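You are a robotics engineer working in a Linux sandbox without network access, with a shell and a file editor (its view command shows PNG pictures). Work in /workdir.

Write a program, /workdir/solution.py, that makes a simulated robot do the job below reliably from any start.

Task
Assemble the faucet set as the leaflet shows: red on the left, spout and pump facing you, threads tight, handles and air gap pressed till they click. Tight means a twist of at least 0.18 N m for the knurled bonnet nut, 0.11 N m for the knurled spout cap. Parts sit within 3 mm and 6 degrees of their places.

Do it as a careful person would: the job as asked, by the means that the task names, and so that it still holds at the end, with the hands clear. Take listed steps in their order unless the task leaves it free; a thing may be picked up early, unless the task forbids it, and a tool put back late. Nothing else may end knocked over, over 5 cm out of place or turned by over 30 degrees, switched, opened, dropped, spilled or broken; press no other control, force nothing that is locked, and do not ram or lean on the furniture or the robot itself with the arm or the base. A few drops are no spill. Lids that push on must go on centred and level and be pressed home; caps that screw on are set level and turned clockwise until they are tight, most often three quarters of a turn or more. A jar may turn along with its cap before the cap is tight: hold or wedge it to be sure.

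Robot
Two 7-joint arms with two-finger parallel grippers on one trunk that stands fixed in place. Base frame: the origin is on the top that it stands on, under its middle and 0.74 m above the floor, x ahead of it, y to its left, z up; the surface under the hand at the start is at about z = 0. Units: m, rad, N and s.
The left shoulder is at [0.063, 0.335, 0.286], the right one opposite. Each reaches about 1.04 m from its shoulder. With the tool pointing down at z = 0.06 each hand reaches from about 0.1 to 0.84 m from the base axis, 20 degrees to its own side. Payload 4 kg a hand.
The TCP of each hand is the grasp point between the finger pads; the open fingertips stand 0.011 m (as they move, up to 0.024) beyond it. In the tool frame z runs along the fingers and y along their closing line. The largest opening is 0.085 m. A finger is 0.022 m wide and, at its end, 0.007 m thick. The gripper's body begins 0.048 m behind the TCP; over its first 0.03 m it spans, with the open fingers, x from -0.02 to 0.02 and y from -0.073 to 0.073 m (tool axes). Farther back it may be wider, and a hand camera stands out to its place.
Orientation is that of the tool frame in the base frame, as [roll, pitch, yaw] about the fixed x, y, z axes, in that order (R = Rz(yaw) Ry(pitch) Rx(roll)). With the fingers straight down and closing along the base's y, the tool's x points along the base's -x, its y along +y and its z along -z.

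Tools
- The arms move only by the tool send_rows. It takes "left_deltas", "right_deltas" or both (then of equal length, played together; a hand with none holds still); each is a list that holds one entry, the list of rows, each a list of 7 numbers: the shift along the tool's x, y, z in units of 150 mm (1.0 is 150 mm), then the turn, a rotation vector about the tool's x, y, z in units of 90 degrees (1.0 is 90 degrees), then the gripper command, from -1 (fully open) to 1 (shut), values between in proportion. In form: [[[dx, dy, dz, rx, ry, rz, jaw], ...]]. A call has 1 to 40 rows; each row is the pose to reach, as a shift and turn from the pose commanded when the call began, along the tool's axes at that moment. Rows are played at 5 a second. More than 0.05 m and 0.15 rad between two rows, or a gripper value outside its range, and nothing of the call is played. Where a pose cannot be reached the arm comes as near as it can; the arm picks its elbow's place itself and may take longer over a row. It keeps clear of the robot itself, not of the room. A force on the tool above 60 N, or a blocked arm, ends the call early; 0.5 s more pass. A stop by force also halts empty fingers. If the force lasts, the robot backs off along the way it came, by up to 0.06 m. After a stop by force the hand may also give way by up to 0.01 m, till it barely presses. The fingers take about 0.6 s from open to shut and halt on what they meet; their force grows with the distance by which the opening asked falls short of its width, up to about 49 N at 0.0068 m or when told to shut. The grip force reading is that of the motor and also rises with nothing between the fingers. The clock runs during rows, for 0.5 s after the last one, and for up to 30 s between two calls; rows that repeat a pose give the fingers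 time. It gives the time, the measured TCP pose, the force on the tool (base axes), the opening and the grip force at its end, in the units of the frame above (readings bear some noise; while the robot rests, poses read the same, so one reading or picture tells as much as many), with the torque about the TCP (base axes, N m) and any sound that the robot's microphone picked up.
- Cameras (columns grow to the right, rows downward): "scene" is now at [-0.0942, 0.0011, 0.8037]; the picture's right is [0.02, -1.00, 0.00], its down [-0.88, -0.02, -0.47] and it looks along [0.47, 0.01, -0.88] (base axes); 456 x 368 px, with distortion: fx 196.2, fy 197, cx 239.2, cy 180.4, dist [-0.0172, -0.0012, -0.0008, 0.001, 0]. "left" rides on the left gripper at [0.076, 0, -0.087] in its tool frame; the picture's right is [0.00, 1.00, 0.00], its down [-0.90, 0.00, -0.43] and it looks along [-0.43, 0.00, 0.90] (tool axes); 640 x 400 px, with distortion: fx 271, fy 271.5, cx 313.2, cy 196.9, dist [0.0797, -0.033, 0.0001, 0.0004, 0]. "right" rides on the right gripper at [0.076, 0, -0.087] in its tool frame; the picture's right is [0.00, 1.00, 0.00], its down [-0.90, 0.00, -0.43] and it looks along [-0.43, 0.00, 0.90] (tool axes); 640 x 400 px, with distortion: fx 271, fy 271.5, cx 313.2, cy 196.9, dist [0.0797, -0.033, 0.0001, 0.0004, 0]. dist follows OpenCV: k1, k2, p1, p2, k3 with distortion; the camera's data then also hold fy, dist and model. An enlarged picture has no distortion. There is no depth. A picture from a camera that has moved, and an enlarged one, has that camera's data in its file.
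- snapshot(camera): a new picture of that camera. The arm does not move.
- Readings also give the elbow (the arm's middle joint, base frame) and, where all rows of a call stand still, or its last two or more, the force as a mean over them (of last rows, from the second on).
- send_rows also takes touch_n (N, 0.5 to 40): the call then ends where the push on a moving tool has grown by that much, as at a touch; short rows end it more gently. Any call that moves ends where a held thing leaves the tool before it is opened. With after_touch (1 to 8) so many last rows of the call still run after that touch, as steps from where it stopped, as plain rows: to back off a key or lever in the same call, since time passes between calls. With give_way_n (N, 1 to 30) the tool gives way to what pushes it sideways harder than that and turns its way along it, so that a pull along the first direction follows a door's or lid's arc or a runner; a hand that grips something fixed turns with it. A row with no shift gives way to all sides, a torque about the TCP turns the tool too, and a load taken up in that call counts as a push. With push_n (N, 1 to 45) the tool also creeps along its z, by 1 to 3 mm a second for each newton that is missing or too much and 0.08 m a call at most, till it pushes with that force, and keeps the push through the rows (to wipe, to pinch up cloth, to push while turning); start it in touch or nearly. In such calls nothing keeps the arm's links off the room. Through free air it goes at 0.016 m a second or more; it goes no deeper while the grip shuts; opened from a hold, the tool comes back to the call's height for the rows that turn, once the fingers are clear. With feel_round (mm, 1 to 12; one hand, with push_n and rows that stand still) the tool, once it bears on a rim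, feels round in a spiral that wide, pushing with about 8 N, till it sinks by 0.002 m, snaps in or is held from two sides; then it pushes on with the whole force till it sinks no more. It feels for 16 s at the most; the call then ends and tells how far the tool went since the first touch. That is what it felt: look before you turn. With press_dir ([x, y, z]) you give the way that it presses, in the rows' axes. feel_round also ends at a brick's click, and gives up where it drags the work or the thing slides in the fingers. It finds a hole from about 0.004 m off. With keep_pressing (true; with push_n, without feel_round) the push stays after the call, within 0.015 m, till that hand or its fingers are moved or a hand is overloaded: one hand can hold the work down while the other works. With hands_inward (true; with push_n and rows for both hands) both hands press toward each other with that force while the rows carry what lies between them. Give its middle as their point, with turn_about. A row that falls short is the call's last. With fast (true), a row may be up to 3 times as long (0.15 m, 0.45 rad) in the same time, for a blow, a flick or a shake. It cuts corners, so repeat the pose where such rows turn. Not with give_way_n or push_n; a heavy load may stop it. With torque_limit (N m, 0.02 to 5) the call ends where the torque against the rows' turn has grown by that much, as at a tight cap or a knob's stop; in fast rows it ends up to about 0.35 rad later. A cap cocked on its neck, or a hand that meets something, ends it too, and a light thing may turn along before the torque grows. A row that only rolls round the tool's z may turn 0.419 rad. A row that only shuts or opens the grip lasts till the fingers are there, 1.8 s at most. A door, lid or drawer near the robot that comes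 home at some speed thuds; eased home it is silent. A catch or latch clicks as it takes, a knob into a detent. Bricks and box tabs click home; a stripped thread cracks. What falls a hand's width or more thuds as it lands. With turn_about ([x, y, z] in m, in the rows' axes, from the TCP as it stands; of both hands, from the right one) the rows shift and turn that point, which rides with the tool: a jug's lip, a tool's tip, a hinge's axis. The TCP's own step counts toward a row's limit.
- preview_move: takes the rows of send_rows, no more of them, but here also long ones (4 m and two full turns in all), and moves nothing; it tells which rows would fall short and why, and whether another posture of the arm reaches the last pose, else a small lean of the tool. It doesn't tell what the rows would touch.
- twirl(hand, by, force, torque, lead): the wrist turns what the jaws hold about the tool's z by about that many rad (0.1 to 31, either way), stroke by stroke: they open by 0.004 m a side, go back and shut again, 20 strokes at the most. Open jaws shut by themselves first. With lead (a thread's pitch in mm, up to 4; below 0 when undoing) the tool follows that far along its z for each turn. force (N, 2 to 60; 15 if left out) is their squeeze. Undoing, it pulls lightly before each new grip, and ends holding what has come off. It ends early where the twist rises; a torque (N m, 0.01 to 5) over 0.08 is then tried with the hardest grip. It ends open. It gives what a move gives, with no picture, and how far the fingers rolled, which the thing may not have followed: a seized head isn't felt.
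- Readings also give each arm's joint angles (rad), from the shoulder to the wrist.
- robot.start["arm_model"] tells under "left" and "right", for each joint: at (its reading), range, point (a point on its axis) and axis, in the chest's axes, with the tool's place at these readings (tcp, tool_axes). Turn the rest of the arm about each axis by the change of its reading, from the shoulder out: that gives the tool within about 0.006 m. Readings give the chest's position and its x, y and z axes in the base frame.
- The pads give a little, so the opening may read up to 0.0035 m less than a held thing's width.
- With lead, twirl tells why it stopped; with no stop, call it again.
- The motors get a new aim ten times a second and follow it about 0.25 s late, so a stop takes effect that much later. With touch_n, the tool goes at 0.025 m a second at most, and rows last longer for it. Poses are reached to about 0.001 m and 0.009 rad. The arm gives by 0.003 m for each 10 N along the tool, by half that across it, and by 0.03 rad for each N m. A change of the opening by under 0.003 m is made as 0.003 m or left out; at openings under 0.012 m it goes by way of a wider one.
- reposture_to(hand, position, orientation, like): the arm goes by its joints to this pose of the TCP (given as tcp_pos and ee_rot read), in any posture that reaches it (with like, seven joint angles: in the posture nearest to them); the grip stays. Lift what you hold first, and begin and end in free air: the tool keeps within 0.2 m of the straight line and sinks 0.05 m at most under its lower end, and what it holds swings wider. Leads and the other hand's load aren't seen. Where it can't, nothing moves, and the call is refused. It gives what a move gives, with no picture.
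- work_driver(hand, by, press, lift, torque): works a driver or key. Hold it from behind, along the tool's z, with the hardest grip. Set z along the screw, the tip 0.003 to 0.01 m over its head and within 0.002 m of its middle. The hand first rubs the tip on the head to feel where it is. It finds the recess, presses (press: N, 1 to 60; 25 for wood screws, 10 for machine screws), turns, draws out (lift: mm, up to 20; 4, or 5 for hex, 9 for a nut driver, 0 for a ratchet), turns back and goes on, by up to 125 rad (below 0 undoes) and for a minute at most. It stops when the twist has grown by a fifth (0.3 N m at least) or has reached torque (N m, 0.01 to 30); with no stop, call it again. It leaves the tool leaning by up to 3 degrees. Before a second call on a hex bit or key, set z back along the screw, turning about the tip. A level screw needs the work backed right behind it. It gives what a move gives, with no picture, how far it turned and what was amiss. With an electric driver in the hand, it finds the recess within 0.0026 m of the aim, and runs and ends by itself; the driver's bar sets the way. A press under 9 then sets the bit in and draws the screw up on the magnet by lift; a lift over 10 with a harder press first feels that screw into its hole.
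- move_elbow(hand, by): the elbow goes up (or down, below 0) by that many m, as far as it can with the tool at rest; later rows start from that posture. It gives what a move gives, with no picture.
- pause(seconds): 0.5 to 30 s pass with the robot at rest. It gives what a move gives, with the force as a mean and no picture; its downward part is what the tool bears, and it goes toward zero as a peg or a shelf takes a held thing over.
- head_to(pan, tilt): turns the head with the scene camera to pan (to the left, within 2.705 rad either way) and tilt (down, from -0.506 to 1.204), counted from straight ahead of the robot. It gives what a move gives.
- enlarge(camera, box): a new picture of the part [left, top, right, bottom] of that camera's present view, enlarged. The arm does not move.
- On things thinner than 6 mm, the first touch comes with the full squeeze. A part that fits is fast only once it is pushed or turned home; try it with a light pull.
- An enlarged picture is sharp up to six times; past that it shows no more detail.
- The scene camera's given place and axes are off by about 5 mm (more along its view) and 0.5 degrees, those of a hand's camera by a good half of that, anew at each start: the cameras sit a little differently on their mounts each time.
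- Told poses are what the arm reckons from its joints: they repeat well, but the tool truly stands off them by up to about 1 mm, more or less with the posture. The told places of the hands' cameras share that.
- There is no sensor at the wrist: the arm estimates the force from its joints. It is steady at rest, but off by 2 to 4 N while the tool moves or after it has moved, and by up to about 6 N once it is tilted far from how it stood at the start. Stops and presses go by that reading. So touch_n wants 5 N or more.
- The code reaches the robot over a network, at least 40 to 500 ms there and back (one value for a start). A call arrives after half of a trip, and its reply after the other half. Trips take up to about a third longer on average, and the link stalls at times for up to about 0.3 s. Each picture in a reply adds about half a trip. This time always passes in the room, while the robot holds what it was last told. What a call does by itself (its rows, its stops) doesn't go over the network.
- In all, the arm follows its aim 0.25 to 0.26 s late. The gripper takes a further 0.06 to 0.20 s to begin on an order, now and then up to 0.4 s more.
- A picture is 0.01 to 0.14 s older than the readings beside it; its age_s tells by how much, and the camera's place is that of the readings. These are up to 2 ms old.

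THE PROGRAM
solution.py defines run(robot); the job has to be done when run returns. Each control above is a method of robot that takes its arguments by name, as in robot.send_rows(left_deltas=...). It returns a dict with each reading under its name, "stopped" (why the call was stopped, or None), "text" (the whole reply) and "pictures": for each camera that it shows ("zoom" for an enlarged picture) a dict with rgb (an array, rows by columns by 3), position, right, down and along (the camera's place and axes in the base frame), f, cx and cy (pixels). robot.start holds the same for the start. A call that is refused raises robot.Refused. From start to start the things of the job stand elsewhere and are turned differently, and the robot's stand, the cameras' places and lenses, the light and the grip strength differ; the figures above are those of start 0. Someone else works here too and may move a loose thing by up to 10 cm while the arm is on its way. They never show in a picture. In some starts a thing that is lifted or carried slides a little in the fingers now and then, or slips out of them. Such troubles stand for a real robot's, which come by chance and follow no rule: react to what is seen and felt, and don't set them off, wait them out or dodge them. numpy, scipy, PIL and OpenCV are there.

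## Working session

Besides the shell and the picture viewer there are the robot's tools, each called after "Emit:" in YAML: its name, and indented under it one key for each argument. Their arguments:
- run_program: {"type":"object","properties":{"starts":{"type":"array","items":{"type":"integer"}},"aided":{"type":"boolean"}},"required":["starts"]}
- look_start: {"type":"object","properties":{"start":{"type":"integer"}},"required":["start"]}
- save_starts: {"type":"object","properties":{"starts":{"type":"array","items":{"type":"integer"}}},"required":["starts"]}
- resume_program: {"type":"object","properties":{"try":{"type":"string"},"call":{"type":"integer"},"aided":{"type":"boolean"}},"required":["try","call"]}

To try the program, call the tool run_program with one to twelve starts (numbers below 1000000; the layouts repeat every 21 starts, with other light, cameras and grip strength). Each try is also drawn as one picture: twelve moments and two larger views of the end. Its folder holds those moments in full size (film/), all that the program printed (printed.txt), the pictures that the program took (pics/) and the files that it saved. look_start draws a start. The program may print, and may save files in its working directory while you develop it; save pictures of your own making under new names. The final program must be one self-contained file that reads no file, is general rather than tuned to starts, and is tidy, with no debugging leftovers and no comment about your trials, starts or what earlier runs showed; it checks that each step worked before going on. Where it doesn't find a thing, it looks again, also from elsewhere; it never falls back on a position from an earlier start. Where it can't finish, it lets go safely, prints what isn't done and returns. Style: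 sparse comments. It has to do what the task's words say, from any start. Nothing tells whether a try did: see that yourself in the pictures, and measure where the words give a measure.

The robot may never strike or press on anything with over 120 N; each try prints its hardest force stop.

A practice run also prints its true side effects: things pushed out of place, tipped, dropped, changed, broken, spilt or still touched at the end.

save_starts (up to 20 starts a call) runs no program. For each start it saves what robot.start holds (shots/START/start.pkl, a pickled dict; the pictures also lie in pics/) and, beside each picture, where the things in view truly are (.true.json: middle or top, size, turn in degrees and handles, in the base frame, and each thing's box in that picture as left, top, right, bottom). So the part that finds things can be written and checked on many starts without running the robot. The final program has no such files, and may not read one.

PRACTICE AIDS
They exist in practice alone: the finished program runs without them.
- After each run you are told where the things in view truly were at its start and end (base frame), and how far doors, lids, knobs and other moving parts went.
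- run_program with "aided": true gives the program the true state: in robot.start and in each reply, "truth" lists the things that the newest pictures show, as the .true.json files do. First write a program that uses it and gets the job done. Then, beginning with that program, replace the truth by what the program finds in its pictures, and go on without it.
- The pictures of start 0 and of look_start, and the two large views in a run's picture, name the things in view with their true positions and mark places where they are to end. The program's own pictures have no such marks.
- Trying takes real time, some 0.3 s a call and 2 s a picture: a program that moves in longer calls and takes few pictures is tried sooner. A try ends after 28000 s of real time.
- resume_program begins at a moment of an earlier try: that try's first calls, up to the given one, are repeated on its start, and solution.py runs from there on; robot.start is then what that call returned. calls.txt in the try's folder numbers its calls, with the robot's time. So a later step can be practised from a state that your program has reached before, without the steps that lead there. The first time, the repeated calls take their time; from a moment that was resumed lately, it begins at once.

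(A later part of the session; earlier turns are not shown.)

```bash
cd /workdir; cat src/25_parts.py src/30_vision.py
```

```text
# ---------------------------------------------------------------- parts

@dataclasses.dataclass
class Hold:
    """Where the pads may take a part: they close along the frame's y, between its z = 0 and height."""
    frame: np.ndarray
    width: float
    height: float
    most_tilt: float = 135
    cost: float = 0.0
    seats: bool = True

    def grips(self):
        for tilt in np.arange(-self.most_tilt, self.most_tilt + 1, 15) * DEG:
            side, down = abs(np.sin(tilt)), np.cos(tilt)
            beyond = 4 * side if down > 0.6 else min(8.0, self.width / 2 - 1)
            z = 11 * side + beyond * down if down > -0.1 else self.height - 11 * side + beyond * down
            if down < 0.6 and self.height < 22:
                z = self.height / 2
            for flip in (0, np.pi):
                tool = shift(z=z * MM) @ downward(flip, tilt) @ shift(z=beyond * MM - tip_reach(self.width * MM))
                yield Grip(self.frame @ tool, self.width * MM, self.cost + 1.5 * tilt ** 2, self.seats)


@dataclasses.dataclass
class Grip:
    tool: np.ndarray
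    width: float
    cost: float
    seats: bool


@dataclasses.dataclass(eq=False)
class Part:
    name: str
    shape: Shape
    place: tuple            # y and z of its foot on the deck
    entry: float            # how far above its place it begins to go on
    holds: list
    rests: list             # the turns, about x then y, with which it can lie
    order: int = 0          # of its symmetry; 0 if it is round
    facing: float = 0.0
    torque: float = 0.0
    clicks: bool = False
    sinks: float = 0.0      # from how far above its place it slides home by itself
    stands_off: float = 0.0  # how far above its place it stays until it is turned or pressed home
    stands: list = dataclasses.field(default_factory=list)  # its poses in a holder
    pose: np.ndarray = None
    fitted: bool = False

    @property
    def twins(self):
        count = self.order or 24
        return [turn(EZ, 2 * np.pi * i / count) for i in range(count)]

    def resting(self, rest, z=0.0):
        R = turn(EY, rest[1] * DEG) @ turn(EX, rest[0] * DEG)
        return shift(z=z - apply(R, self.shape.skin[:, :3])[:, 2].min()) @ R

    def yaws(self, T):
        """The turns about the vertical that make the part at T look different."""
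        level = abs(T[2, 2]) > 0.98
        if level and not self.order:
            return [0.0]
        span = 2 * np.pi / (self.order if level else 1)
        radius = np.linalg.norm(apply(T, self.shape.hull())[:, :2].std(0))
        return np.linspace(0, span, int(span * radius / 0.003) + 1, endpoint=False)

    def grips(self):
        found = [grip for hold in self.holds for grip in hold.grips()]
        return [grip for grip in found if (self.order or grip.tool[1, 1] < 0) and self.clears(grip)]

    def clears(self, grip):
        """Whether the hand touches the part with its pads alone."""
        x, y, z = apply(inv(grip.tool), self.shape.hull(0.0015)).T / MM
        out = np.abs(y) - grip.width / 2 / MM
        fingers = [(np.abs(x) < half + 1.5) & (out > 1) & (out < thick + 5) & (z > low) & (z < high + 1.5)
                   for half, thick, low, high in finger_blocks(grip.width)]
        return not np.any(fingers) and z[np.abs(x) < 26].min() > -42 and z.min() > -70


def hold(z, width, height, x=0.0, yaw=0.0, **options):
    return Hold(shift(x * MM, 0, z * MM) @ turn(EZ, yaw * DEG), width, height, **options)


def sideways(frame, width):
    """Holds on a tube along the frame's x, for a part that lies on its side."""
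    return [Hold(frame @ turn(EX, a) @ shift(z=-0.004), width, 8, 30, 1, False) for a in (np.pi / 2, -np.pi / 2)]


def catalogue():
    """The parts in the leaflet's order."""
    tumbles = [(0, 0), (180, 0), (90, 0)]
    sides = [('hot', RED, 100), ('cold', BLUE, -100)]
    nut = nut_shape()
    parts = [Part(f'{name} cartridge', cartridge_shape(colour), (y, 93.7), 25.3,
                  [hold(31.5, 14, 10, most_tilt=30), hold(44, 9, 19, most_tilt=90, cost=0.5),
                   hold(2, 20, 22, seats=False)], [(0, 0), (82, 0), (105, 0)]) for name, colour, y in sides]
    parts.append(Part('deck plate', plate_shape(), (0, 84), 95,
                      [hold(3, 56, 17, x, most_tilt=30, cost=c) for x, c in ((42, 0), (62, 0.6))]
                      + [hold(3, 56, 17, x, cost=c, seats=False) for x, c in ((0, 0), (50, 0.5), (100, 2))]
                      + [hold(4, 16, 16, 122, 90, most_tilt=0, cost=2, seats=False)],
                      tumbles, order=2, facing=np.pi / 2))
    parts += [Part(f'{name} bonnet nut', nut, (y, 111), 46.3, [hold(3, 40.5, 15)], tumbles, torque=0.27, stands_off=4.5)
              for name, _, y in sides]
    parts.append(Part('spout', spout_shape(), (0, 104), 75,
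                      [hold(29, 18, 20, 55, most_tilt=30), hold(49, 38, 22, yaw=90, most_tilt=60, cost=3),
                       *sideways(shift(0.055, 0, 0.0424) @ turn(EY, -0.33), 18)],
                      [(0, 0), (90, 3), (-90, 3)], order=1, facing=np.pi,
                      stands=[shift(z=0.011) @ turn(EY, 3 * DEG)]))
    parts.append(Part('spout cap', spout_cap_shape(), (0, 169), 10, [hold(2, 36.5, 12)], tumbles,
                      torque=0.18, stands_off=5))
    parts += [Part(f'{name} handle', handle_shape(colour), (y, 105), 52.3,
                   [hold(8, 49, 18, yaw=45), hold(49, 58, 18, most_tilt=45, cost=1.5)],
                   [(0, 0), (180, 0), (90, 0)], order=4, clicks=True, stands_off=3) for name, colour, y in sides]
    parts.append(Part('air gap cap', gap_cap_shape(), (-178, 106), 13, [hold(3, 35, 13)], tumbles,
                      clicks=True, stands_off=3))
    parts.append(Part('pump collar', collar_shape(), (178, 66), 18, [hold(21, 40, 15)], tumbles))
    parts.append(Part('air gap cover', cover_shape(), (-178, 88), 36, [hold(20, 43, 24)], tumbles,
                      clicks=True, stands_off=3))
    parts.append(Part('soap pump', pump_shape(), (178, 27), 75,
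                      [hold(84, 26, 24, most_tilt=30), hold(71, 26, 22, yaw=90, most_tilt=90),
                       hold(65, 26, 22, yaw=90, most_tilt=60, cost=0.3), hold(50, 14, 22, yaw=90, cost=1, seats=False),
                       *sideways(shift(0.032, 0, 0.101), 7)],
                      [(90, 7.5), (-90, 7.5)], order=1, facing=np.pi, sinks=13, stands=[shift(z=0.003)]))
    return parts

# ---------------------------------------------------------------- vision

def ramp(x, zero, one):
    return np.clip((x - zero) / (one - zero), 0, 1)


def tones(rgb):
    """Lightness, warmth and greenness, on a log scale."""
    r, g, b = cv2.split(np.log(cv2.GaussianBlur(rgb.astype(np.float32), (0, 0), 0.9) + 6))
    return np.dstack([(r + g + b) / 3, r - b, g - (r + b) / 2])


def eye_of(picture):
    return pose(picture['position'], np.column_stack([picture[k] for k in ('right', 'down', 'along')]))


def bench_tone(picture):
    """The warmth and greenness of the bench: the commonest among the warmer pixels."""
    tone = tones(picture['rgb'])[::3, ::3, 1:].reshape(-1, 2)
    tone = tone[tone[:, 0] > np.percentile(tone[:, 0], 90) - 0.2]
    return np.median(tone, axis=0)


def sample(image, uv):
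    return cv2.remap(image, uv.astype(np.float32), None, cv2.INTER_LINEAR, borderMode=cv2.BORDER_REPLICATE)


class View:
    """An undistorted picture with its camera's pose."""

    def __init__(self, picture, eye, wood):
        self.eye, self.f, self.centre = eye, picture['f'], np.array([picture['cx'], picture['cy']])
        self.tones = tones(picture['rgb'])
        self.size = np.array(self.tones.shape[1::-1])
        tone = self.tones[..., 1:] - wood
        bench = (np.abs(tone) < (0.15, 0.035)).all(2)
        if bench.mean() > 0.15:
            tone -= np.median(tone[bench], axis=0)
        warm, green = tone[..., 0], tone[..., 1]
        self.colours = {GREEN: ramp(green, 0.1, 0.25) * ramp(warm, 0.0, -0.2), BLUE: ramp(warm, -0.7, -0.95),
                        RED: ramp(green, -0.12, -0.25) * ramp(warm, -0.1, 0.1),
                        BRASS: ramp(warm + 3 * green, 0.28, 0.5) * ramp(warm, 0.0, 0.15)}
        vivid = np.max(list(self.colours.values()), axis=0)
        self.colours[GREY] = ramp(warm + 1.5 * green, -0.12, -0.26) * (1 - vivid)
        self.colours[WOOD] = 1 - np.maximum(vivid, self.colours[GREY])
        self.front = self.depths([])

    def project(self, points):
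        p = apply(inv(self.eye), points)
        z = np.maximum(p[..., 2], 0.01)
        return self.centre + self.f * p[..., :2] / z[..., None], z

    def pixels(self, points):
        """Rows and columns of the points, their depths, and which are in the picture."""
        uv, z = self.project(points)
        at = np.clip(np.round(uv), 0, self.size - 1).astype(int)
        return (at[..., 1], at[..., 0]), z, ((uv > 1) & (uv < self.size - 2)).all(-1) & (z > 0.02)

    def depths(self, things):
        """The depth picture of some shapes at their poses."""
        front = np.full(self.size[::-1], 9, np.float32)
        for shape, T in things:
            if not self.pixels(apply(T, shape.hull(0.01)))[2].any():
                continue
            (v, u), z, inside = self.pixels(apply(T, shape.skin[:, :3]))
            if inside.any():
                layer = np.full_like(front, 9)
                np.minimum.at(layer, (v[inside], u[inside]), z[inside].astype(np.float32))
                k = 2 * int(0.6 * shape.step * MM * self.f / np.percentile(z[inside], 10) + 0.7) + 1
                front = np.minimum(front, cv2.erode(layer, np.ones((k, k), np.uint8)))
        return front

    def sees(self, points, front, slack=0.002):
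        at, z, inside = self.pixels(points)
        return inside & (z < front[at] + slack)

    def edges(self, shape, T, front):
        """The shape's visible edge points, with their normals in the picture."""
        eye = apply(inv(T), self.eye[:3, 3])
        skin, fold = shape.skin, shape.creases
        ray = skin[:, :3] - eye
        rim = np.abs((skin[:, 3:6] * ray).sum(1)) < np.abs((skin[:, 6:9] * ray).sum(1))
        fold = fold[np.minimum(*[(fold[:, i:i + 3] * (fold[:, :3] - eye)).sum(1) for i in (3, 6)]) < 0]
        points = apply(T, np.vstack([skin[rim, :3], fold[:, :3]]))
        out = unit(np.vstack([skin[rim, 3:6], fold[:, 3:6] + fold[:, 6:9]])) @ T[:3, :3].T
        along = unit(np.vstack([np.cross(skin[rim, 3:6], skin[rim, 6:9]), np.cross(fold[:, 3:6], fold[:, 6:9])]))
        lift = shape.step * MM + 1.5 * np.linalg.norm(eye) / self.f
        seen = self.sees(points + out * lift, front) & self.sees(points, self.front)
        points, along = points[seen], along[seen] @ T[:3, :3].T
        uv = self.project(points)[0]
        normals = unit(self.project(points + along * 1e-4)[0] - uv)[:, ::-1] * [1, -1]
        cell = max(2.0, 1.2 * MM * self.f / np.linalg.norm(eye))
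        keep = np.unique(np.round(uv / cell) @ [1, 4096], return_index=True)[1]
        keep = keep[::len(keep) // 600 + 1]
        return points[keep], normals[keep]

    def profiles(self, points, normals, half):
        """How much of an edge there is along each normal, every half pixel."""
        line = self.project(points)[0][:, None] + np.arange(-half - 2, half + 2.1, 0.5)[:, None] * normals[:, None]
        side = normals[:, None, ::-1] * [1, -1]
        tone = sum(sample(self.tones, line + k * side) for k in (-1.5, 0, 1.5)) / 3
        slope = np.linalg.norm((tone[:, 2:] - tone[:, :-2]) * [1, 1, 2], axis=2)[:, 3:-3]
        return slope / (slope + 0.02 + np.median(slope, axis=1, keepdims=True))

    def pulls(self, points, normals):
        """How a shift of each point moves it along its normal, in pixels for a metre."""
        uv, z = self.project(points)
        local = np.column_stack([normals, -(normals * (uv - self.centre)).sum(1) / self.f])
        return (local * self.f / z[:, None]) @ self.eye[:3, :3].T


def levers(points, pulls, frame):
    return np.hstack([pulls @ frame[:3, :3], np.cross(points - frame[:3, 3], pulls) @ frame[:3, :3]])


def twist(values):
    return pose(values[:3]) @ turn(values[3:6])


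def consensus(profiles, slopes, mean):
    """The step, in units of its spread, that puts the most points on edges."""
    rng, middle = np.random.default_rng(0), profiles.shape[1] // 2
    rows, step, spread = np.arange(len(profiles)), np.zeros_like(mean), np.eye(len(mean))
    for _ in range(6):
        tries = rng.multivariate_normal(step, spread, 500)
        moves = 2 * tries @ slopes.T
        soft = ndimage.maximum_filter1d(profiles ** 2, 2 * int(0.25 * np.median(moves.std(0))) + 1, axis=1)
        at = np.clip(np.round(moves).astype(int) + middle, 0, 2 * middle)
        merit = soft[rows, at].mean(1) - 0.002 * ((tries - mean) ** 2).sum(1)
        best = tries[np.argsort(-merit)[:30]]
        step, spread = best.mean(0), np.cov(best.T) + 0.1 * spread
    return step


def nearest_edges(profiles, expected):
    """The offset and strength of the edge nearest to each expected offset, in pixels."""
    left, mid, right = profiles[:, :-2], profiles[:, 1:-1], profiles[:, 2:]
    offsets = (np.arange(mid.shape[1]) - mid.shape[1] // 2 + (right - left) / (4 * mid - 2 * left - 2 * right + 1e-6)) / 2
    peak = (mid >= left) & (mid > right) & (mid > 0.25)
    best = np.argmin(np.where(peak, np.abs(offsets - expected[:, None]) / (mid + 0.01), np.inf), axis=1)
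    rows = np.arange(len(best))
    return np.where(peak, offsets, 99)[rows, best], mid[rows, best]


def polish(profiles, slopes, mean, slack):
    step = np.zeros_like(mean)
    for factor in (3, 2.5, 2, 2, 1.5, 1.5, 1, 1, 1, 1):
        expected = slopes @ step
        offsets, strength = nearest_edges(profiles, expected)
        weights = 0.3 * (strength / slack / (1 + ((offsets - expected) / (factor * slack)) ** 2)) ** 2
        step = np.linalg.solve(slopes.T @ (slopes * weights[:, None]) + np.eye(len(step)),
                               slopes.T @ (weights * offsets) + mean)
    return step


def align(observe, spread, rounds=(1, 0.4, 0, 0)):
    """Finds the values for which the edges that observe(values) gives lie on the pictures' edges."""
    values = np.zeros(len(spread))
    for share in rounds:
        seen = [s for s in observe(values) if len(s[1])]
        if sum(len(s[1]) for s in seen) < 10:
            break
        slopes = np.vstack([s[3] for s in seen]) * spread * (share or 1)
        half = int(np.clip(2.5 * np.median(np.linalg.norm(slopes, axis=1)), 6, 60)) if share else 8
        profiles = np.vstack([view.profiles(points, normals, half) for view, points, normals, _ in seen])
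        if share:
            values += consensus(profiles, slopes, -values / spread / share) * spread * share
        else:
            slack = np.concatenate([0.6 + 0.08 * MM * s[0].f / s[0].project(s[1])[1] for s in seen])
            values += polish(profiles, slopes, -values / spread, slack) * spread
    return values


def spreads(*values):
    """Spreads along and about x, y and z, from millimetres and degrees."""
    return np.array(values, float) * np.repeat([MM, DEG], 3)


def fit(views, things, spread, frame, **options):
    """The small motion that makes the things fit the pictures; its spread is in the frame's axes."""
    def motion(values):
        return frame @ twist(values) @ inv(frame)

    def observe(values):
        moved = [(shape, motion(values) @ T) for shape, T in things]
        for view in views:
            front = view.depths(moved)
            for shape, T in moved:
                points, normals = view.edges(shape, T, front)
                yield view, points, normals, levers(points, view.pulls(points, normals), frame @ pose(values[:3]))

    return motion(align(observe, spread, **options))


def settle(views, shape, T, spread, frame=None, **options):
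    frame = pose(apply(T, shape.hull().mean(0))) if frame is None else frame
    return fit(views, [(shape, T)], spread, frame, **options) @ T


def likeness(view, shape, T):
    """How well edges and colours bear the shape out at T, and how much of it is in sight."""
    own = view.depths([(shape, T)])
    skin = shape.skin[::len(shape.skin) // 2500 + 1]
    points, normals = apply(T, skin[:, :3]), skin[:, 3:6] @ T[:3, :3].T
    ray = unit(points - view.eye[:3, 3])
    facing = -(normals * ray).sum(1)
    at, z, inside = view.pixels(points)
    bare = (facing > 0.1) & (~inside | (z < own[at] + 0.004))
    seen = bare & inside & (z < view.front[at] + 0.002)
    edges = view.edges(shape, T, own)
    if len(edges[0]) < 10 or not seen.any():
        return 0.0, 0.0, 0.0
    offsets, strength = nearest_edges(view.profiles(*edges, 8), np.zeros(len(edges[0])))
    slack = 0.8 + 0.3 * MM * view.f / z.mean()
    edge = np.mean(ramp(strength, 0.2, 0.45) * ramp(np.abs(offsets), 1.6 * slack, 0.8 * slack))
    mirrors_sky = (ray + 2 * facing[:, None] * normals)[:, 2] > 0.45
    finish = np.where((skin[:, 9] == CHROME) & mirrors_sky, GREY, skin[:, 9])
    shares = [np.average(colour[at][here], weights=facing[here]) for k, colour in view.colours.items()
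              if (here := seen & (finish == k)).sum() > 6]
    return edge, np.prod(shares) ** (1 / len(shares)) if shares else 0.7, facing[seen].sum() / facing[bare].sum()


PLAN_CELL = 0.002


def stencil(shape, T):
    """Groups of points, as seen from above, that should and should not show a colour."""
    points, up = apply(T, shape.skin[:, :3]), shape.skin[:, 3:6] @ T[2, :3]
    order = np.argsort(-points[:, 2])
    cells = np.round(points[order, :2] / PLAN_CELL).astype(int)
    corner = cells.min(0) - 6
    free = np.ones(cells.max(0) - corner + 7, bool)
    free[tuple((cells - corner).T)] = False
    top = order[np.unique(cells @ [1, 4096], return_index=True)[1]]
    top = top[(up[top] > 0.8) | (shape.skin[top, 9] != CHROME)]
    points, finish = points[top], np.where(shape.skin[top, 9] == CHROME, GREY, shape.skin[top, 9]).astype(int)
    away = ndimage.distance_transform_edt(free)
    ring = (np.argwhere((away > 1.9) & (away < 4)) + corner) * PLAN_CELL
    ring = np.column_stack([ring, points[cKDTree(points[:, :2]).query(ring)[1], 2]])
    rng = np.random.default_rng(0)
    groups = [(k, True, points[finish == k]) for k in np.unique(finish) if (finish == k).sum() > 5]
    groups.append((np.bincount(finish).argmax(), False, ring))
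    return [(k, wanted, rng.permutation(p)[:int(np.clip(len(p) / 6, 20, 70))]) for k, wanted, p in groups]


class Plan:
    """The colours of a view, laid out on the bench for any height."""

    def __init__(self, view, middle, half):
        self.view, self.layers, self.pad = view, {}, 120
        self.count = (2 * np.array(half) / PLAN_CELL).astype(int)
        self.corner = np.array(middle[:2]) - half
        axes = [c + PLAN_CELL * np.arange(-self.pad, n + self.pad) for c, n in zip(self.corner, self.count)]
        self.grid = np.stack(np.meshgrid(*axes, 0, indexing='ij'), -1)[:, :, 0].astype(np.float32)

    def layer(self, finish, level):
        if level not in self.layers:
            at, z, inside = self.view.pixels(self.grid + EZ * level * 0.008)
            self.layers[level] = at, inside & (z < self.view.front[at] + 0.012)
        if (finish, level) not in self.layers:
            at, seen = self.layers[level]
            self.layers[finish, level] = np.where(seen, self.view.colours[finish][at], np.float32(0.25))
        return self.layers[finish, level]

    def search(self, shape, T, yaws, count):
        """The likeliest poses that T takes by a turn about the vertical and a shift."""
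        groups, best, which = stencil(shape, T), np.zeros(self.count), np.zeros(self.count)
        for yaw in yaws:
            score = np.ones(self.count, np.float32)
            for finish, wanted, points in groups:
                total = np.zeros(self.count, np.float32)
                cells = np.round(apply(turn(EZ, yaw), points) / (PLAN_CELL, PLAN_CELL, 0.008)).astype(int)
                for i, j, level in cells + (self.pad, self.pad, 0):
                    total += self.layer(finish, level)[i:i + self.count[0], j:j + self.count[1]]
                total /= len(points)
                score *= total ** (1 / (len(groups) - 1)) if wanted else np.maximum(1 - total, 0)
            which[score > best] = yaw
            best = np.maximum(best, score)
        peaks = np.argwhere((best == ndimage.maximum_filter(best, 11)) & (best > 0.3))
        peaks = peaks[np.argsort(-best[tuple(peaks.T)])][:count]
        return [(best[i, j], shift(*self.corner + (i * PLAN_CELL, j * PLAN_CELL)) @ turn(EZ, which[i, j]) @ T)
                for i, j in peaks]
```

```bash
cd /workdir; cat src/40_arm.py src/50_bench.py
```

```text
# ---------------------------------------------------------------- arms

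OPEN = 0.085


def spin(axis, angles):
    return Rotation.from_rotvec(np.multiply.outer(angles, axis)).as_matrix()


def zyz(R):
    """Both sets of z-y-z angles of each rotation."""
    a = np.stack([np.arctan2(R[:, 1, 2], R[:, 0, 2]), np.arccos(np.clip(R[:, 2, 2], -1, 1)),
                  np.arctan2(R[:, 2, 1], -R[:, 2, 0])], -1)
    return a, wrap(a * [1, -1, 1] + [np.pi, 0, np.pi])


class Linkage:
    """The arm as a ball joint, a hinge and a ball joint."""
    SWIVELS = np.linspace(-1.2, 1.2, 13) + 0.01

    def __init__(self, model, chest):
        T, points, axes = pose(), [], []
        for point, axis, at in zip(model['point'], model['axis'], model['at']):
            points.append(apply(T, point))
            axes.append(T[:3, :3] @ axis)
            T = T @ about(point, turn(axis, -at))
        self.signs = np.sign(np.sum(axes, 1))
        self.shoulder = np.array([*points[0][:2], points[1][2]]) + chest
        self.lengths = np.diff([points[1][2], points[3][2], points[5][2], apply(T, model['tcp'])[2]])
        self.flange = T[:3, :3] @ np.transpose(model['tool_axes'])
        self.low, self.high = np.transpose(model['range'])

    def forward(self, q):
        """The tool's pose, and the places of shoulder, elbow and wrist."""
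        R, points = np.eye(3), [self.shoulder]
        for i, angle in enumerate(q * self.signs):
            R = R @ turn(EY if i % 2 else EZ, angle)[:3, :3]
            if i % 2:
                points.append(points[-1] + R[:, 2] * self.lengths[i // 2])
        return pose(points[3], R @ self.flange), np.array(points[:3])

    def inverse(self, T, near=None, pull=0.1):
        """The easiest posture for a pose and its strain, or None."""
        upper, fore, hand = self.lengths
        reach = T[:3, 3] - hand * T[:3, 2] - self.shoulder
        d = np.linalg.norm(reach)
        bend = np.arccos(np.clip((d * d - upper ** 2 - fore ** 2) / (2 * upper * fore), -1, 1))
        if not 0.3 < bend < self.high[3] - 0.06:
            return None, np.inf
        u = reach / d
        up = unit(EZ - u[2] * u)
        along = (d * d + upper ** 2 - fore ** 2) / (2 * d)
        out = np.outer(np.cos(self.SWIVELS), up) + np.outer(np.sin(self.SWIVELS), np.cross(u, up))
        z = (along * u + np.sqrt(upper ** 2 - along ** 2) * out) / upper
        y = np.cross(out, u)
        arm = np.stack([np.cross(y, z), y, z], -1)
        wrist = zyz((arm @ turn(EY, bend)[:3, :3]).transpose(0, 2, 1) @ T[:3, :3] @ self.flange.T)[0]
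        q = np.vstack([np.column_stack([s, np.full(len(s), bend), wrist]) for s in zyz(arm)]) * self.signs
        room = np.minimum(q - self.low, self.high - q)
        strain = 4 * (np.maximum(0.5 - room, 0) ** 2).sum(1) + np.tile(self.SWIVELS ** 2, 2)
        strain += 0.1 * q[:, 2] ** 2 + 4 * np.maximum(0.5 - q[:, 5], 0) ** 2
        strain[np.delete(room, 3, 1).min(1) < 0.08] = np.inf
        best = np.argmin(strain if near is None else strain + pull * ((q - near) ** 2).sum(1))
        return (q[best], strain[best]) if np.isfinite(strain[best]) else (None, np.inf)


class Arm:
    def __init__(self, cell, name):
        start = cell.robot.start
        self.cell, self.name, self.side = cell, name, 1 if name == 'left' else -1
        self.links = Linkage(start['arm_model'][name], np.array(start['chest position']))
        self.aim, self.opening = self.pose, OPEN
        self.camera = inv(self.pose) @ eye_of(start['pictures'][name])
        self.deck = None        # the deck's pose by this arm's own reckoning
        self.load = None        # the part in the fingers
        self.held = pose()      # its pose in the tool's frame

    def read(self, key):
        return np.array(self.cell.reading[f'{self.name}_{key}'])

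    @property
    def pose(self):
        return pose(self.read('tcp_pos'), Rotation.from_euler('xyz', self.read('ee_rot')).as_matrix())

    @property
    def joints(self):
        return self.read('joint angles')

    @property
    def width(self):
        return float(self.read('grip_width'))

    def call(self, name, aim=None, **arguments):
        """Makes a call that moves the arm; tells whether it ran to its end."""
        reply = self.cell.call(name, **arguments)
        short = reply['stopped'] or 'out of reach' in reply['text']
        self.aim = self.pose if short or aim is None else aim
        if self.load and ('left the tool' in reply['text'] or self.width < 0.003):
            raise Lost('it slipped out of the fingers')
        return not short

    def play(self, poses, **options):
        jaw = float(np.clip(1 - 2 * self.opening / OPEN, -1, 1))
        for i in range(0, len(poses), 40):
            some = poses[i:i + 40]
            steps = [inv(self.aim) @ T for T in some]
            rows = [[*map(float, D[:3, 3] / 0.15), *map(float, rotvec(D) / (np.pi / 2)), jaw] for D in steps]
            aim = None if 'push_n' in options else some[-1]
            if not self.call('send_rows', aim, **{self.name + '_deltas': [rows]}, **options):
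                return False
        return True

    def line(self, *goals, step=0.04, swing=0.14, **options):
        poses, here = [], self.aim
        for goal in goals:
            far, angle = gap(here, goal)
            count = max(1, int(np.ceil(max(far / step, angle / swing))))
            poses += [blend(here, goal, (i + 1) / count) for i in range(count)]
            here = goal
        return self.play(poses, **options)

    def go(self, *goals, **options):
        if not self.line(*goals, **options):
            raise Trouble('the hand could not get there')

    def feel(self, goal, step=0.003, force=7):
        """Moves slowly toward the goal; tells whether it got there without a touch."""
        return self.line(goal, step=step, swing=0.03, touch_n=force)

    def push(self, force, rows=10, **options):
        self.play([self.aim] * rows, push_n=force, press_dir=(-self.aim[2, :3]).tolist(), **options)

    def jaws(self, opening):
        self.opening = opening
        self.play([self.aim])
        return self.width

    def jump(self, T, q):
        return self.call('reposture_to', T, hand=self.name, position=T[:3, 3].tolist(), like=q.tolist(),
                         orientation=Rotation.from_matrix(T[:3, :3]).as_euler('xyz').tolist())


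class Cell:
    """The robot with its latest readings and its cameras."""

    def __init__(self, robot):
        self.robot, self.reading, self.clicks = robot, dict(robot.start), 0
        self.arms = [Arm(self, 'left'), Arm(self, 'right')]
        self.lenses = robot.start['pictures']
        self.wood = {name: bench_tone(picture) for name, picture in self.lenses.items()}
        self.mounts = {name: pose() for name in self.lenses}

    def call(self, name, **arguments):
        reply = getattr(self.robot, name)(**arguments)
        self.reading.update(reply)
        self.clicks += 'snap' in reply['text']
        return reply

    def photograph(self, camera, eye, points):
        """An enlarged picture of the points, as far as the camera at eye has them in its field."""
        lens = self.lenses[camera]
        size = np.array(lens['rgb'].shape[1::-1])
        p = apply(inv(eye), points)
        uv = np.clip((lens['cx'], lens['cy']) + lens['f'] * p[:, :2] / np.maximum(p[:, 2:], 0.02), 0, size)
        half = size / 2 * np.clip(((np.ptp(uv, axis=0) + 12) / size).max(), 0.2, 1)
        middle = np.clip((uv.min(0) + uv.max(0)) / 2, half, size - half)
        box = np.round([*(middle - half), *(middle + half)]).astype(int).tolist()
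        picture = self.call('enlarge', camera=camera, box=box)['pictures']['zoom']
        return View(picture, eye_of(picture) @ self.mounts[camera], self.wood[camera])


# ---------------------------------------------------------------- the bench and plans on it

CELL, CORNER, CELLS = 0.002, np.array([-0.2, -1.0]), (600, 1000)
BACK = shift(z=-0.035)      # the last of the way to a part runs along the fingers


def cells(points):
    at = np.clip(((points[..., :2] - CORNER) / CELL).astype(int), 0, np.array(CELLS) - 1)
    return at[..., 0], at[..., 1]


def disc(radius):
    return cv2.getStructuringElement(cv2.MORPH_ELLIPSE, (2 * round(radius / CELL) + 1,) * 2)


class Relief:
    """The height of everything on the bench, also widened by several margins."""
    MARGINS = (0.002, 0.004, 0.008, 0.014, 0.024)
    PRICES = (np.inf, 6, 2.5, 0.8, 0.25, 0)

    def __init__(self, top, points):
        self.top = top.copy()
        np.maximum.at(self.top, cells(points), points[:, 2].astype(np.float32))
        self.layers = [cv2.dilate(self.top, disc(margin)) for margin in self.MARGINS]

    def sunk(self, points, level):
        return (self.layers[level][cells(points)] - points[:, 2]).max()

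    def price(self, points):
        at = cells(points)
        return self.PRICES[sum((layer[at] + 0.001 < points[:, 2]).all() for layer in self.layers)]


@dataclasses.dataclass
class Stance:
    """A tool pose to work at, with the pose and posture to come from."""
    cost: float = np.inf
    tool: np.ndarray = None
    hover: np.ndarray = None
    posture: np.ndarray = None
    opening: float = OPEN
    slide: np.ndarray = None


@dataclasses.dataclass
class Move:
    arm: Arm
    grip: Grip
    take: Stance
    put: Stance
    seats: bool

    @property
    def cost(self):
        return self.grip.cost + self.take.cost + self.put.cost


def cheapest(options):
    return min(options, key=lambda option: option.cost, default=Stance())


class Bench:
    def __init__(self, arms):
        self.arms, self.parts, self.pose = arms, catalogue(), None
        self.valve, self.deck, self.jig = valve_shape(), deck_shape(), jig_shape()
        axes = [c + CELL * (np.arange(n) + 0.5) for c, n in zip(CORNER, CELLS)]
        self.grid = np.stack(np.meshgrid(*axes, 0, indexing='ij'), -1)[:, :, 0].astype(np.float32)
        self.bare, self.cluttered = np.zeros((2, *CELLS), bool)
        self.columns = np.zeros(CELLS, np.float32)
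        for foot, radius in [(np.zeros(3), 0.055)] + [(arm.links.shoulder, 0.065) for arm in arms]:
            self.columns[np.linalg.norm(self.grid[..., :2] - foot[:2], axis=2) < radius] = 0.36

    def place(self, part, deck=None):
        deck = self.pose if deck is None else deck
        return deck @ shift(0, *np.array(part.place) * MM) @ turn(EZ, part.facing)

    def things(self, *without):
        fixed = [] if self.pose is None else [(shape, self.pose) for shape in (self.valve, self.deck, self.jig)]
        return fixed + [(p.shape, p.pose) for p in self.parts if p not in without and p.pose is not None]

    def holds(self, points, margin=0.0):
        """Whether the points are over the bench."""
        return (np.abs(apply(inv(self.pose), points)[..., :2]) < np.array([0.44, 0.64]) - margin).all(-1)

    def note(self, view):
        """Marks where the view shows bare bench, and where something that is no known thing."""
        at, _, inside = view.pixels(self.grid)
        known = np.minimum(view.front, view.depths(self.things()))
        k = 2 * int(0.004 * view.f / view.eye[2, 3]) + 1
        inside &= (cv2.erode(known, np.ones((k, k), np.uint8))[at] > 8) & self.holds(self.grid)
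        wood = view.colours[WOOD][at] > 0.4
        steep = np.linalg.norm(self.grid[..., :2] - view.eye[:2, 3], axis=2) < 0.5 * view.eye[2, 3]
        self.cluttered[inside] = (~wood & (steep | ~self.bare))[inside]
        self.bare[inside] = ~self.cluttered[inside]

    def clutter(self):
        """Heights for unknown things: a wide one is the leaflet, which leans away from the robot."""
        mask = cv2.morphologyEx(self.cluttered.astype(np.uint8), cv2.MORPH_OPEN, disc(0.006))
        mask = ndimage.binary_fill_holes(mask).astype(np.uint8)
        _, labels, stats, _ = cv2.connectedComponentsWithStats(mask)
        wide = (stats[labels, cv2.CC_STAT_WIDTH] * CELL > 0.25) & (mask > 0)
        run = np.zeros(CELLS, np.float32)
        for i in np.flatnonzero(wide.any(1)):
            run[i] = wide[i] * (CELL + ndimage.maximum_filter1d(run[i - 1], 2 * (i % 2) + 1))
        return np.where(wide, np.minimum(0.02 + 2.3 * run, 0.29), mask * 0.08).astype(np.float32)

    def relief(self, without=None):
        points = [apply(T, shape.skin[:, :3]) for shape, T in self.things(without)]
        return Relief(np.maximum(self.columns, self.clutter()), np.vstack(points + [-EZ]))

    def stance(self, arm, relief, T, width, rise, gaps=(0.0035,)):
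        """What it costs the arm to come down from rise above T and work there."""
        if T[2, 2] > 0.05:
            return Stance()
        options = []
        for room in gaps:
            hand = hand_points(opening := min(width + 2 * room, OPEN))
            price = relief.price(np.vstack([apply(T, hand), apply(T @ BACK, hand)]))
            options.append((price + 300 * (gaps[0] - room), opening))
        price, opening = min(options)
        q, strain = arm.links.inverse(T) if price < np.inf else (None, 0)
        if q is None:
            return Stance()
        forearm = np.linspace(*arm.links.forward(q)[1][1:], 8)[:, None] + circle(1, 1) * 0.035 - EZ * 0.05
        if relief.sunk(forearm.reshape(-1, 3), -1) > 0:
            return Stance()
        inward = unit((arm.links.shoulder - T[:3, 3]) * [1, 1, 0])
        for nearer in (0, 0.04):
            hover = pose(inward * nearer + EZ * (rise - 0.035 * abs(T[2, 2]))) @ T @ BACK
            above, more = arm.links.inverse(hover, q, 1.0)
            if above is not None and np.abs(above - q).max() < 1.0:
                cost = price + (strain + more) / 2 + 50 * nearer + 0.6 * np.arccos(-T[2, 2]) ** 2
                return Stance(cost + 20 * max(np.linalg.norm(T[:3, 3] - arm.links.shoulder) - 0.68, 0),
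                              T, hover, above, opening)
        return Stance()

    def slides(self, part, relief):
        """The shifts, shortest first, after which the part can be lifted clear of the deck."""
        points = apply(part.pose, part.shape.hull(0.005))

        def under(points):
            p = np.abs(apply(inv(self.pose), points))
            return (p[..., 0] < 0.066) & (p[..., 1] < 0.226) & (p[..., 2] < 0.064)

        if not under(points).any():
            return [np.zeros(3)]
        found = []
        for way in circle(1, 0.39):
            steps = np.outer(np.arange(0.01, 0.16, 0.005), way)
            paths = points + steps[:, None] + EZ * 0.004
            blocked = under(paths).any(1)
            if not blocked[-1]:
                count = np.argmin(blocked) + 2
                path = paths[:count][~under(paths[:count])]
                inward = np.diff(under(paths[:count]).sum(1)).max(initial=0) > 3
                if not inward and relief.sunk(path, 0) < 0:
                    found.append(steps[:count][-1])
        return sorted(found, key=np.linalg.norm)

    def take(self, arm, relief, part, grip, slides):
        best = cheapest(self.stance(arm, relief, part.pose @ S @ grip.tool, grip.width, 0.14, (0.007, 0.0035))
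                        for S in part.twins)
        for slide in slides if best.cost < np.inf else ():
            if relief.price(apply(pose(slide) @ best.tool, hand_points(grip.width))) < np.inf:
                return dataclasses.replace(best, slide=slide)
        return Stance()

    def seatings(self, part, relief, deck):
        """The poses in which the part may go on, each with the price of turning it afterwards."""
        place = self.place(part, deck)
        found = [(0, place @ S) for S in part.twins]
        for yaw in np.arange(-120, 121, 30) * DEG if part.order == 1 else ():
            points = apply(place @ turn(EZ, yaw), part.shape.hull())
            points = points[np.linalg.norm(points[:, :2] - place[:2, 3], axis=1) > 0.03]
            if yaw and relief.sunk(points, 2) < 0:
                found.append((2 + abs(yaw), place @ turn(EZ, yaw)))
        return found + [(price + 1, shift(z=part.sinks * MM) @ T) for price, T in found if part.sinks]

    def put(self, arm, relief, tool, width, goals, rise):
        options = [(price, self.stance(arm, relief, goal @ tool, width, rise)) for price, goal in goals]
        return cheapest(dataclasses.replace(stance, cost=stance.cost + price) for price, stance in options)

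    def spots(self, part, relief, count=4):
        """Roomy places on the bench within easy reach."""
        taken = (relief.top > 0) | ~self.holds(self.grid, 0.03)
        room = np.minimum(cv2.distanceTransform((~taken).astype(np.uint8), cv2.DIST_L2, 5) * CELL, 0.13)
        reach = np.array([np.linalg.norm(self.grid[..., :2] - arm.links.shoulder[:2], axis=2) for arm in self.arms])
        merit = room - 0.3 * np.maximum(np.abs(reach - 0.47) - 0.14, 0).min(0) - 0.02 * reach.max(0)
        for _ in range(count):
            spot = self.grid[np.unravel_index(merit.argmax(), CELLS)].astype(float)
            merit[np.linalg.norm(self.grid - spot, axis=2) < 0.15] = -1
            yield spot

    def layings(self, part, relief):
        """Poses in which the part may be laid on the bench, each with the price of going on from it."""
        found = []
        for spot, rest in itertools.product(self.spots(part, relief), part.rests):
            T = part.resting(rest)
            T = pose(-apply(T, part.shape.hull()).mean(0) * [1, 1, 0]) @ T
            for yaw in np.arange(0, 2 * np.pi, np.pi / 4):
                goal = pose(spot) @ turn(EZ, yaw) @ T
                price = relief.price(apply(goal, part.shape.hull(0.008)) + EZ * 0.003)
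                if price < 1:
                    found.append((price + 6 * lean_of(T), goal))
        return found

    def plan(self, part, keep=None):
        """The best way to take the part to its place or, failing that, to a better one on the bench."""
        relief = self.relief(part)
        slides, best = self.slides(part, relief), None
        takes = functools.cache(lambda arm, i: self.take(arm, relief, part, part.grips[i], slides))
        for seats in (True, False):
            goals = {arm: self.seatings(part, relief, arm.deck) if seats else
                     [(price, goal @ S) for price, goal in self.layings(part, relief) for S in part.twins[::6]]
                     for arm in self.arms}
            for i, arm in itertools.product(np.argsort([grip.cost for grip in part.grips]), self.arms):
                grip = part.grips[i]
                bonus = 0.7 * (keep is not None and keep.arm is arm and keep.grip is grip)
                if (grip.seats or not seats) and grip.cost - bonus + takes(arm, i).cost < (best[0] if best else np.inf):
                    put = self.put(arm, relief, grip.tool, grip.width, goals[arm],
                                   part.entry * MM + 0.075 if seats else 0.08)
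                    move = Move(arm, grip, takes(arm, i), put, seats)
                    if move.cost - bonus < (best[0] if best else np.inf):
                        best = move.cost - bonus, move
            if best:
                return best[1]
        return None
```

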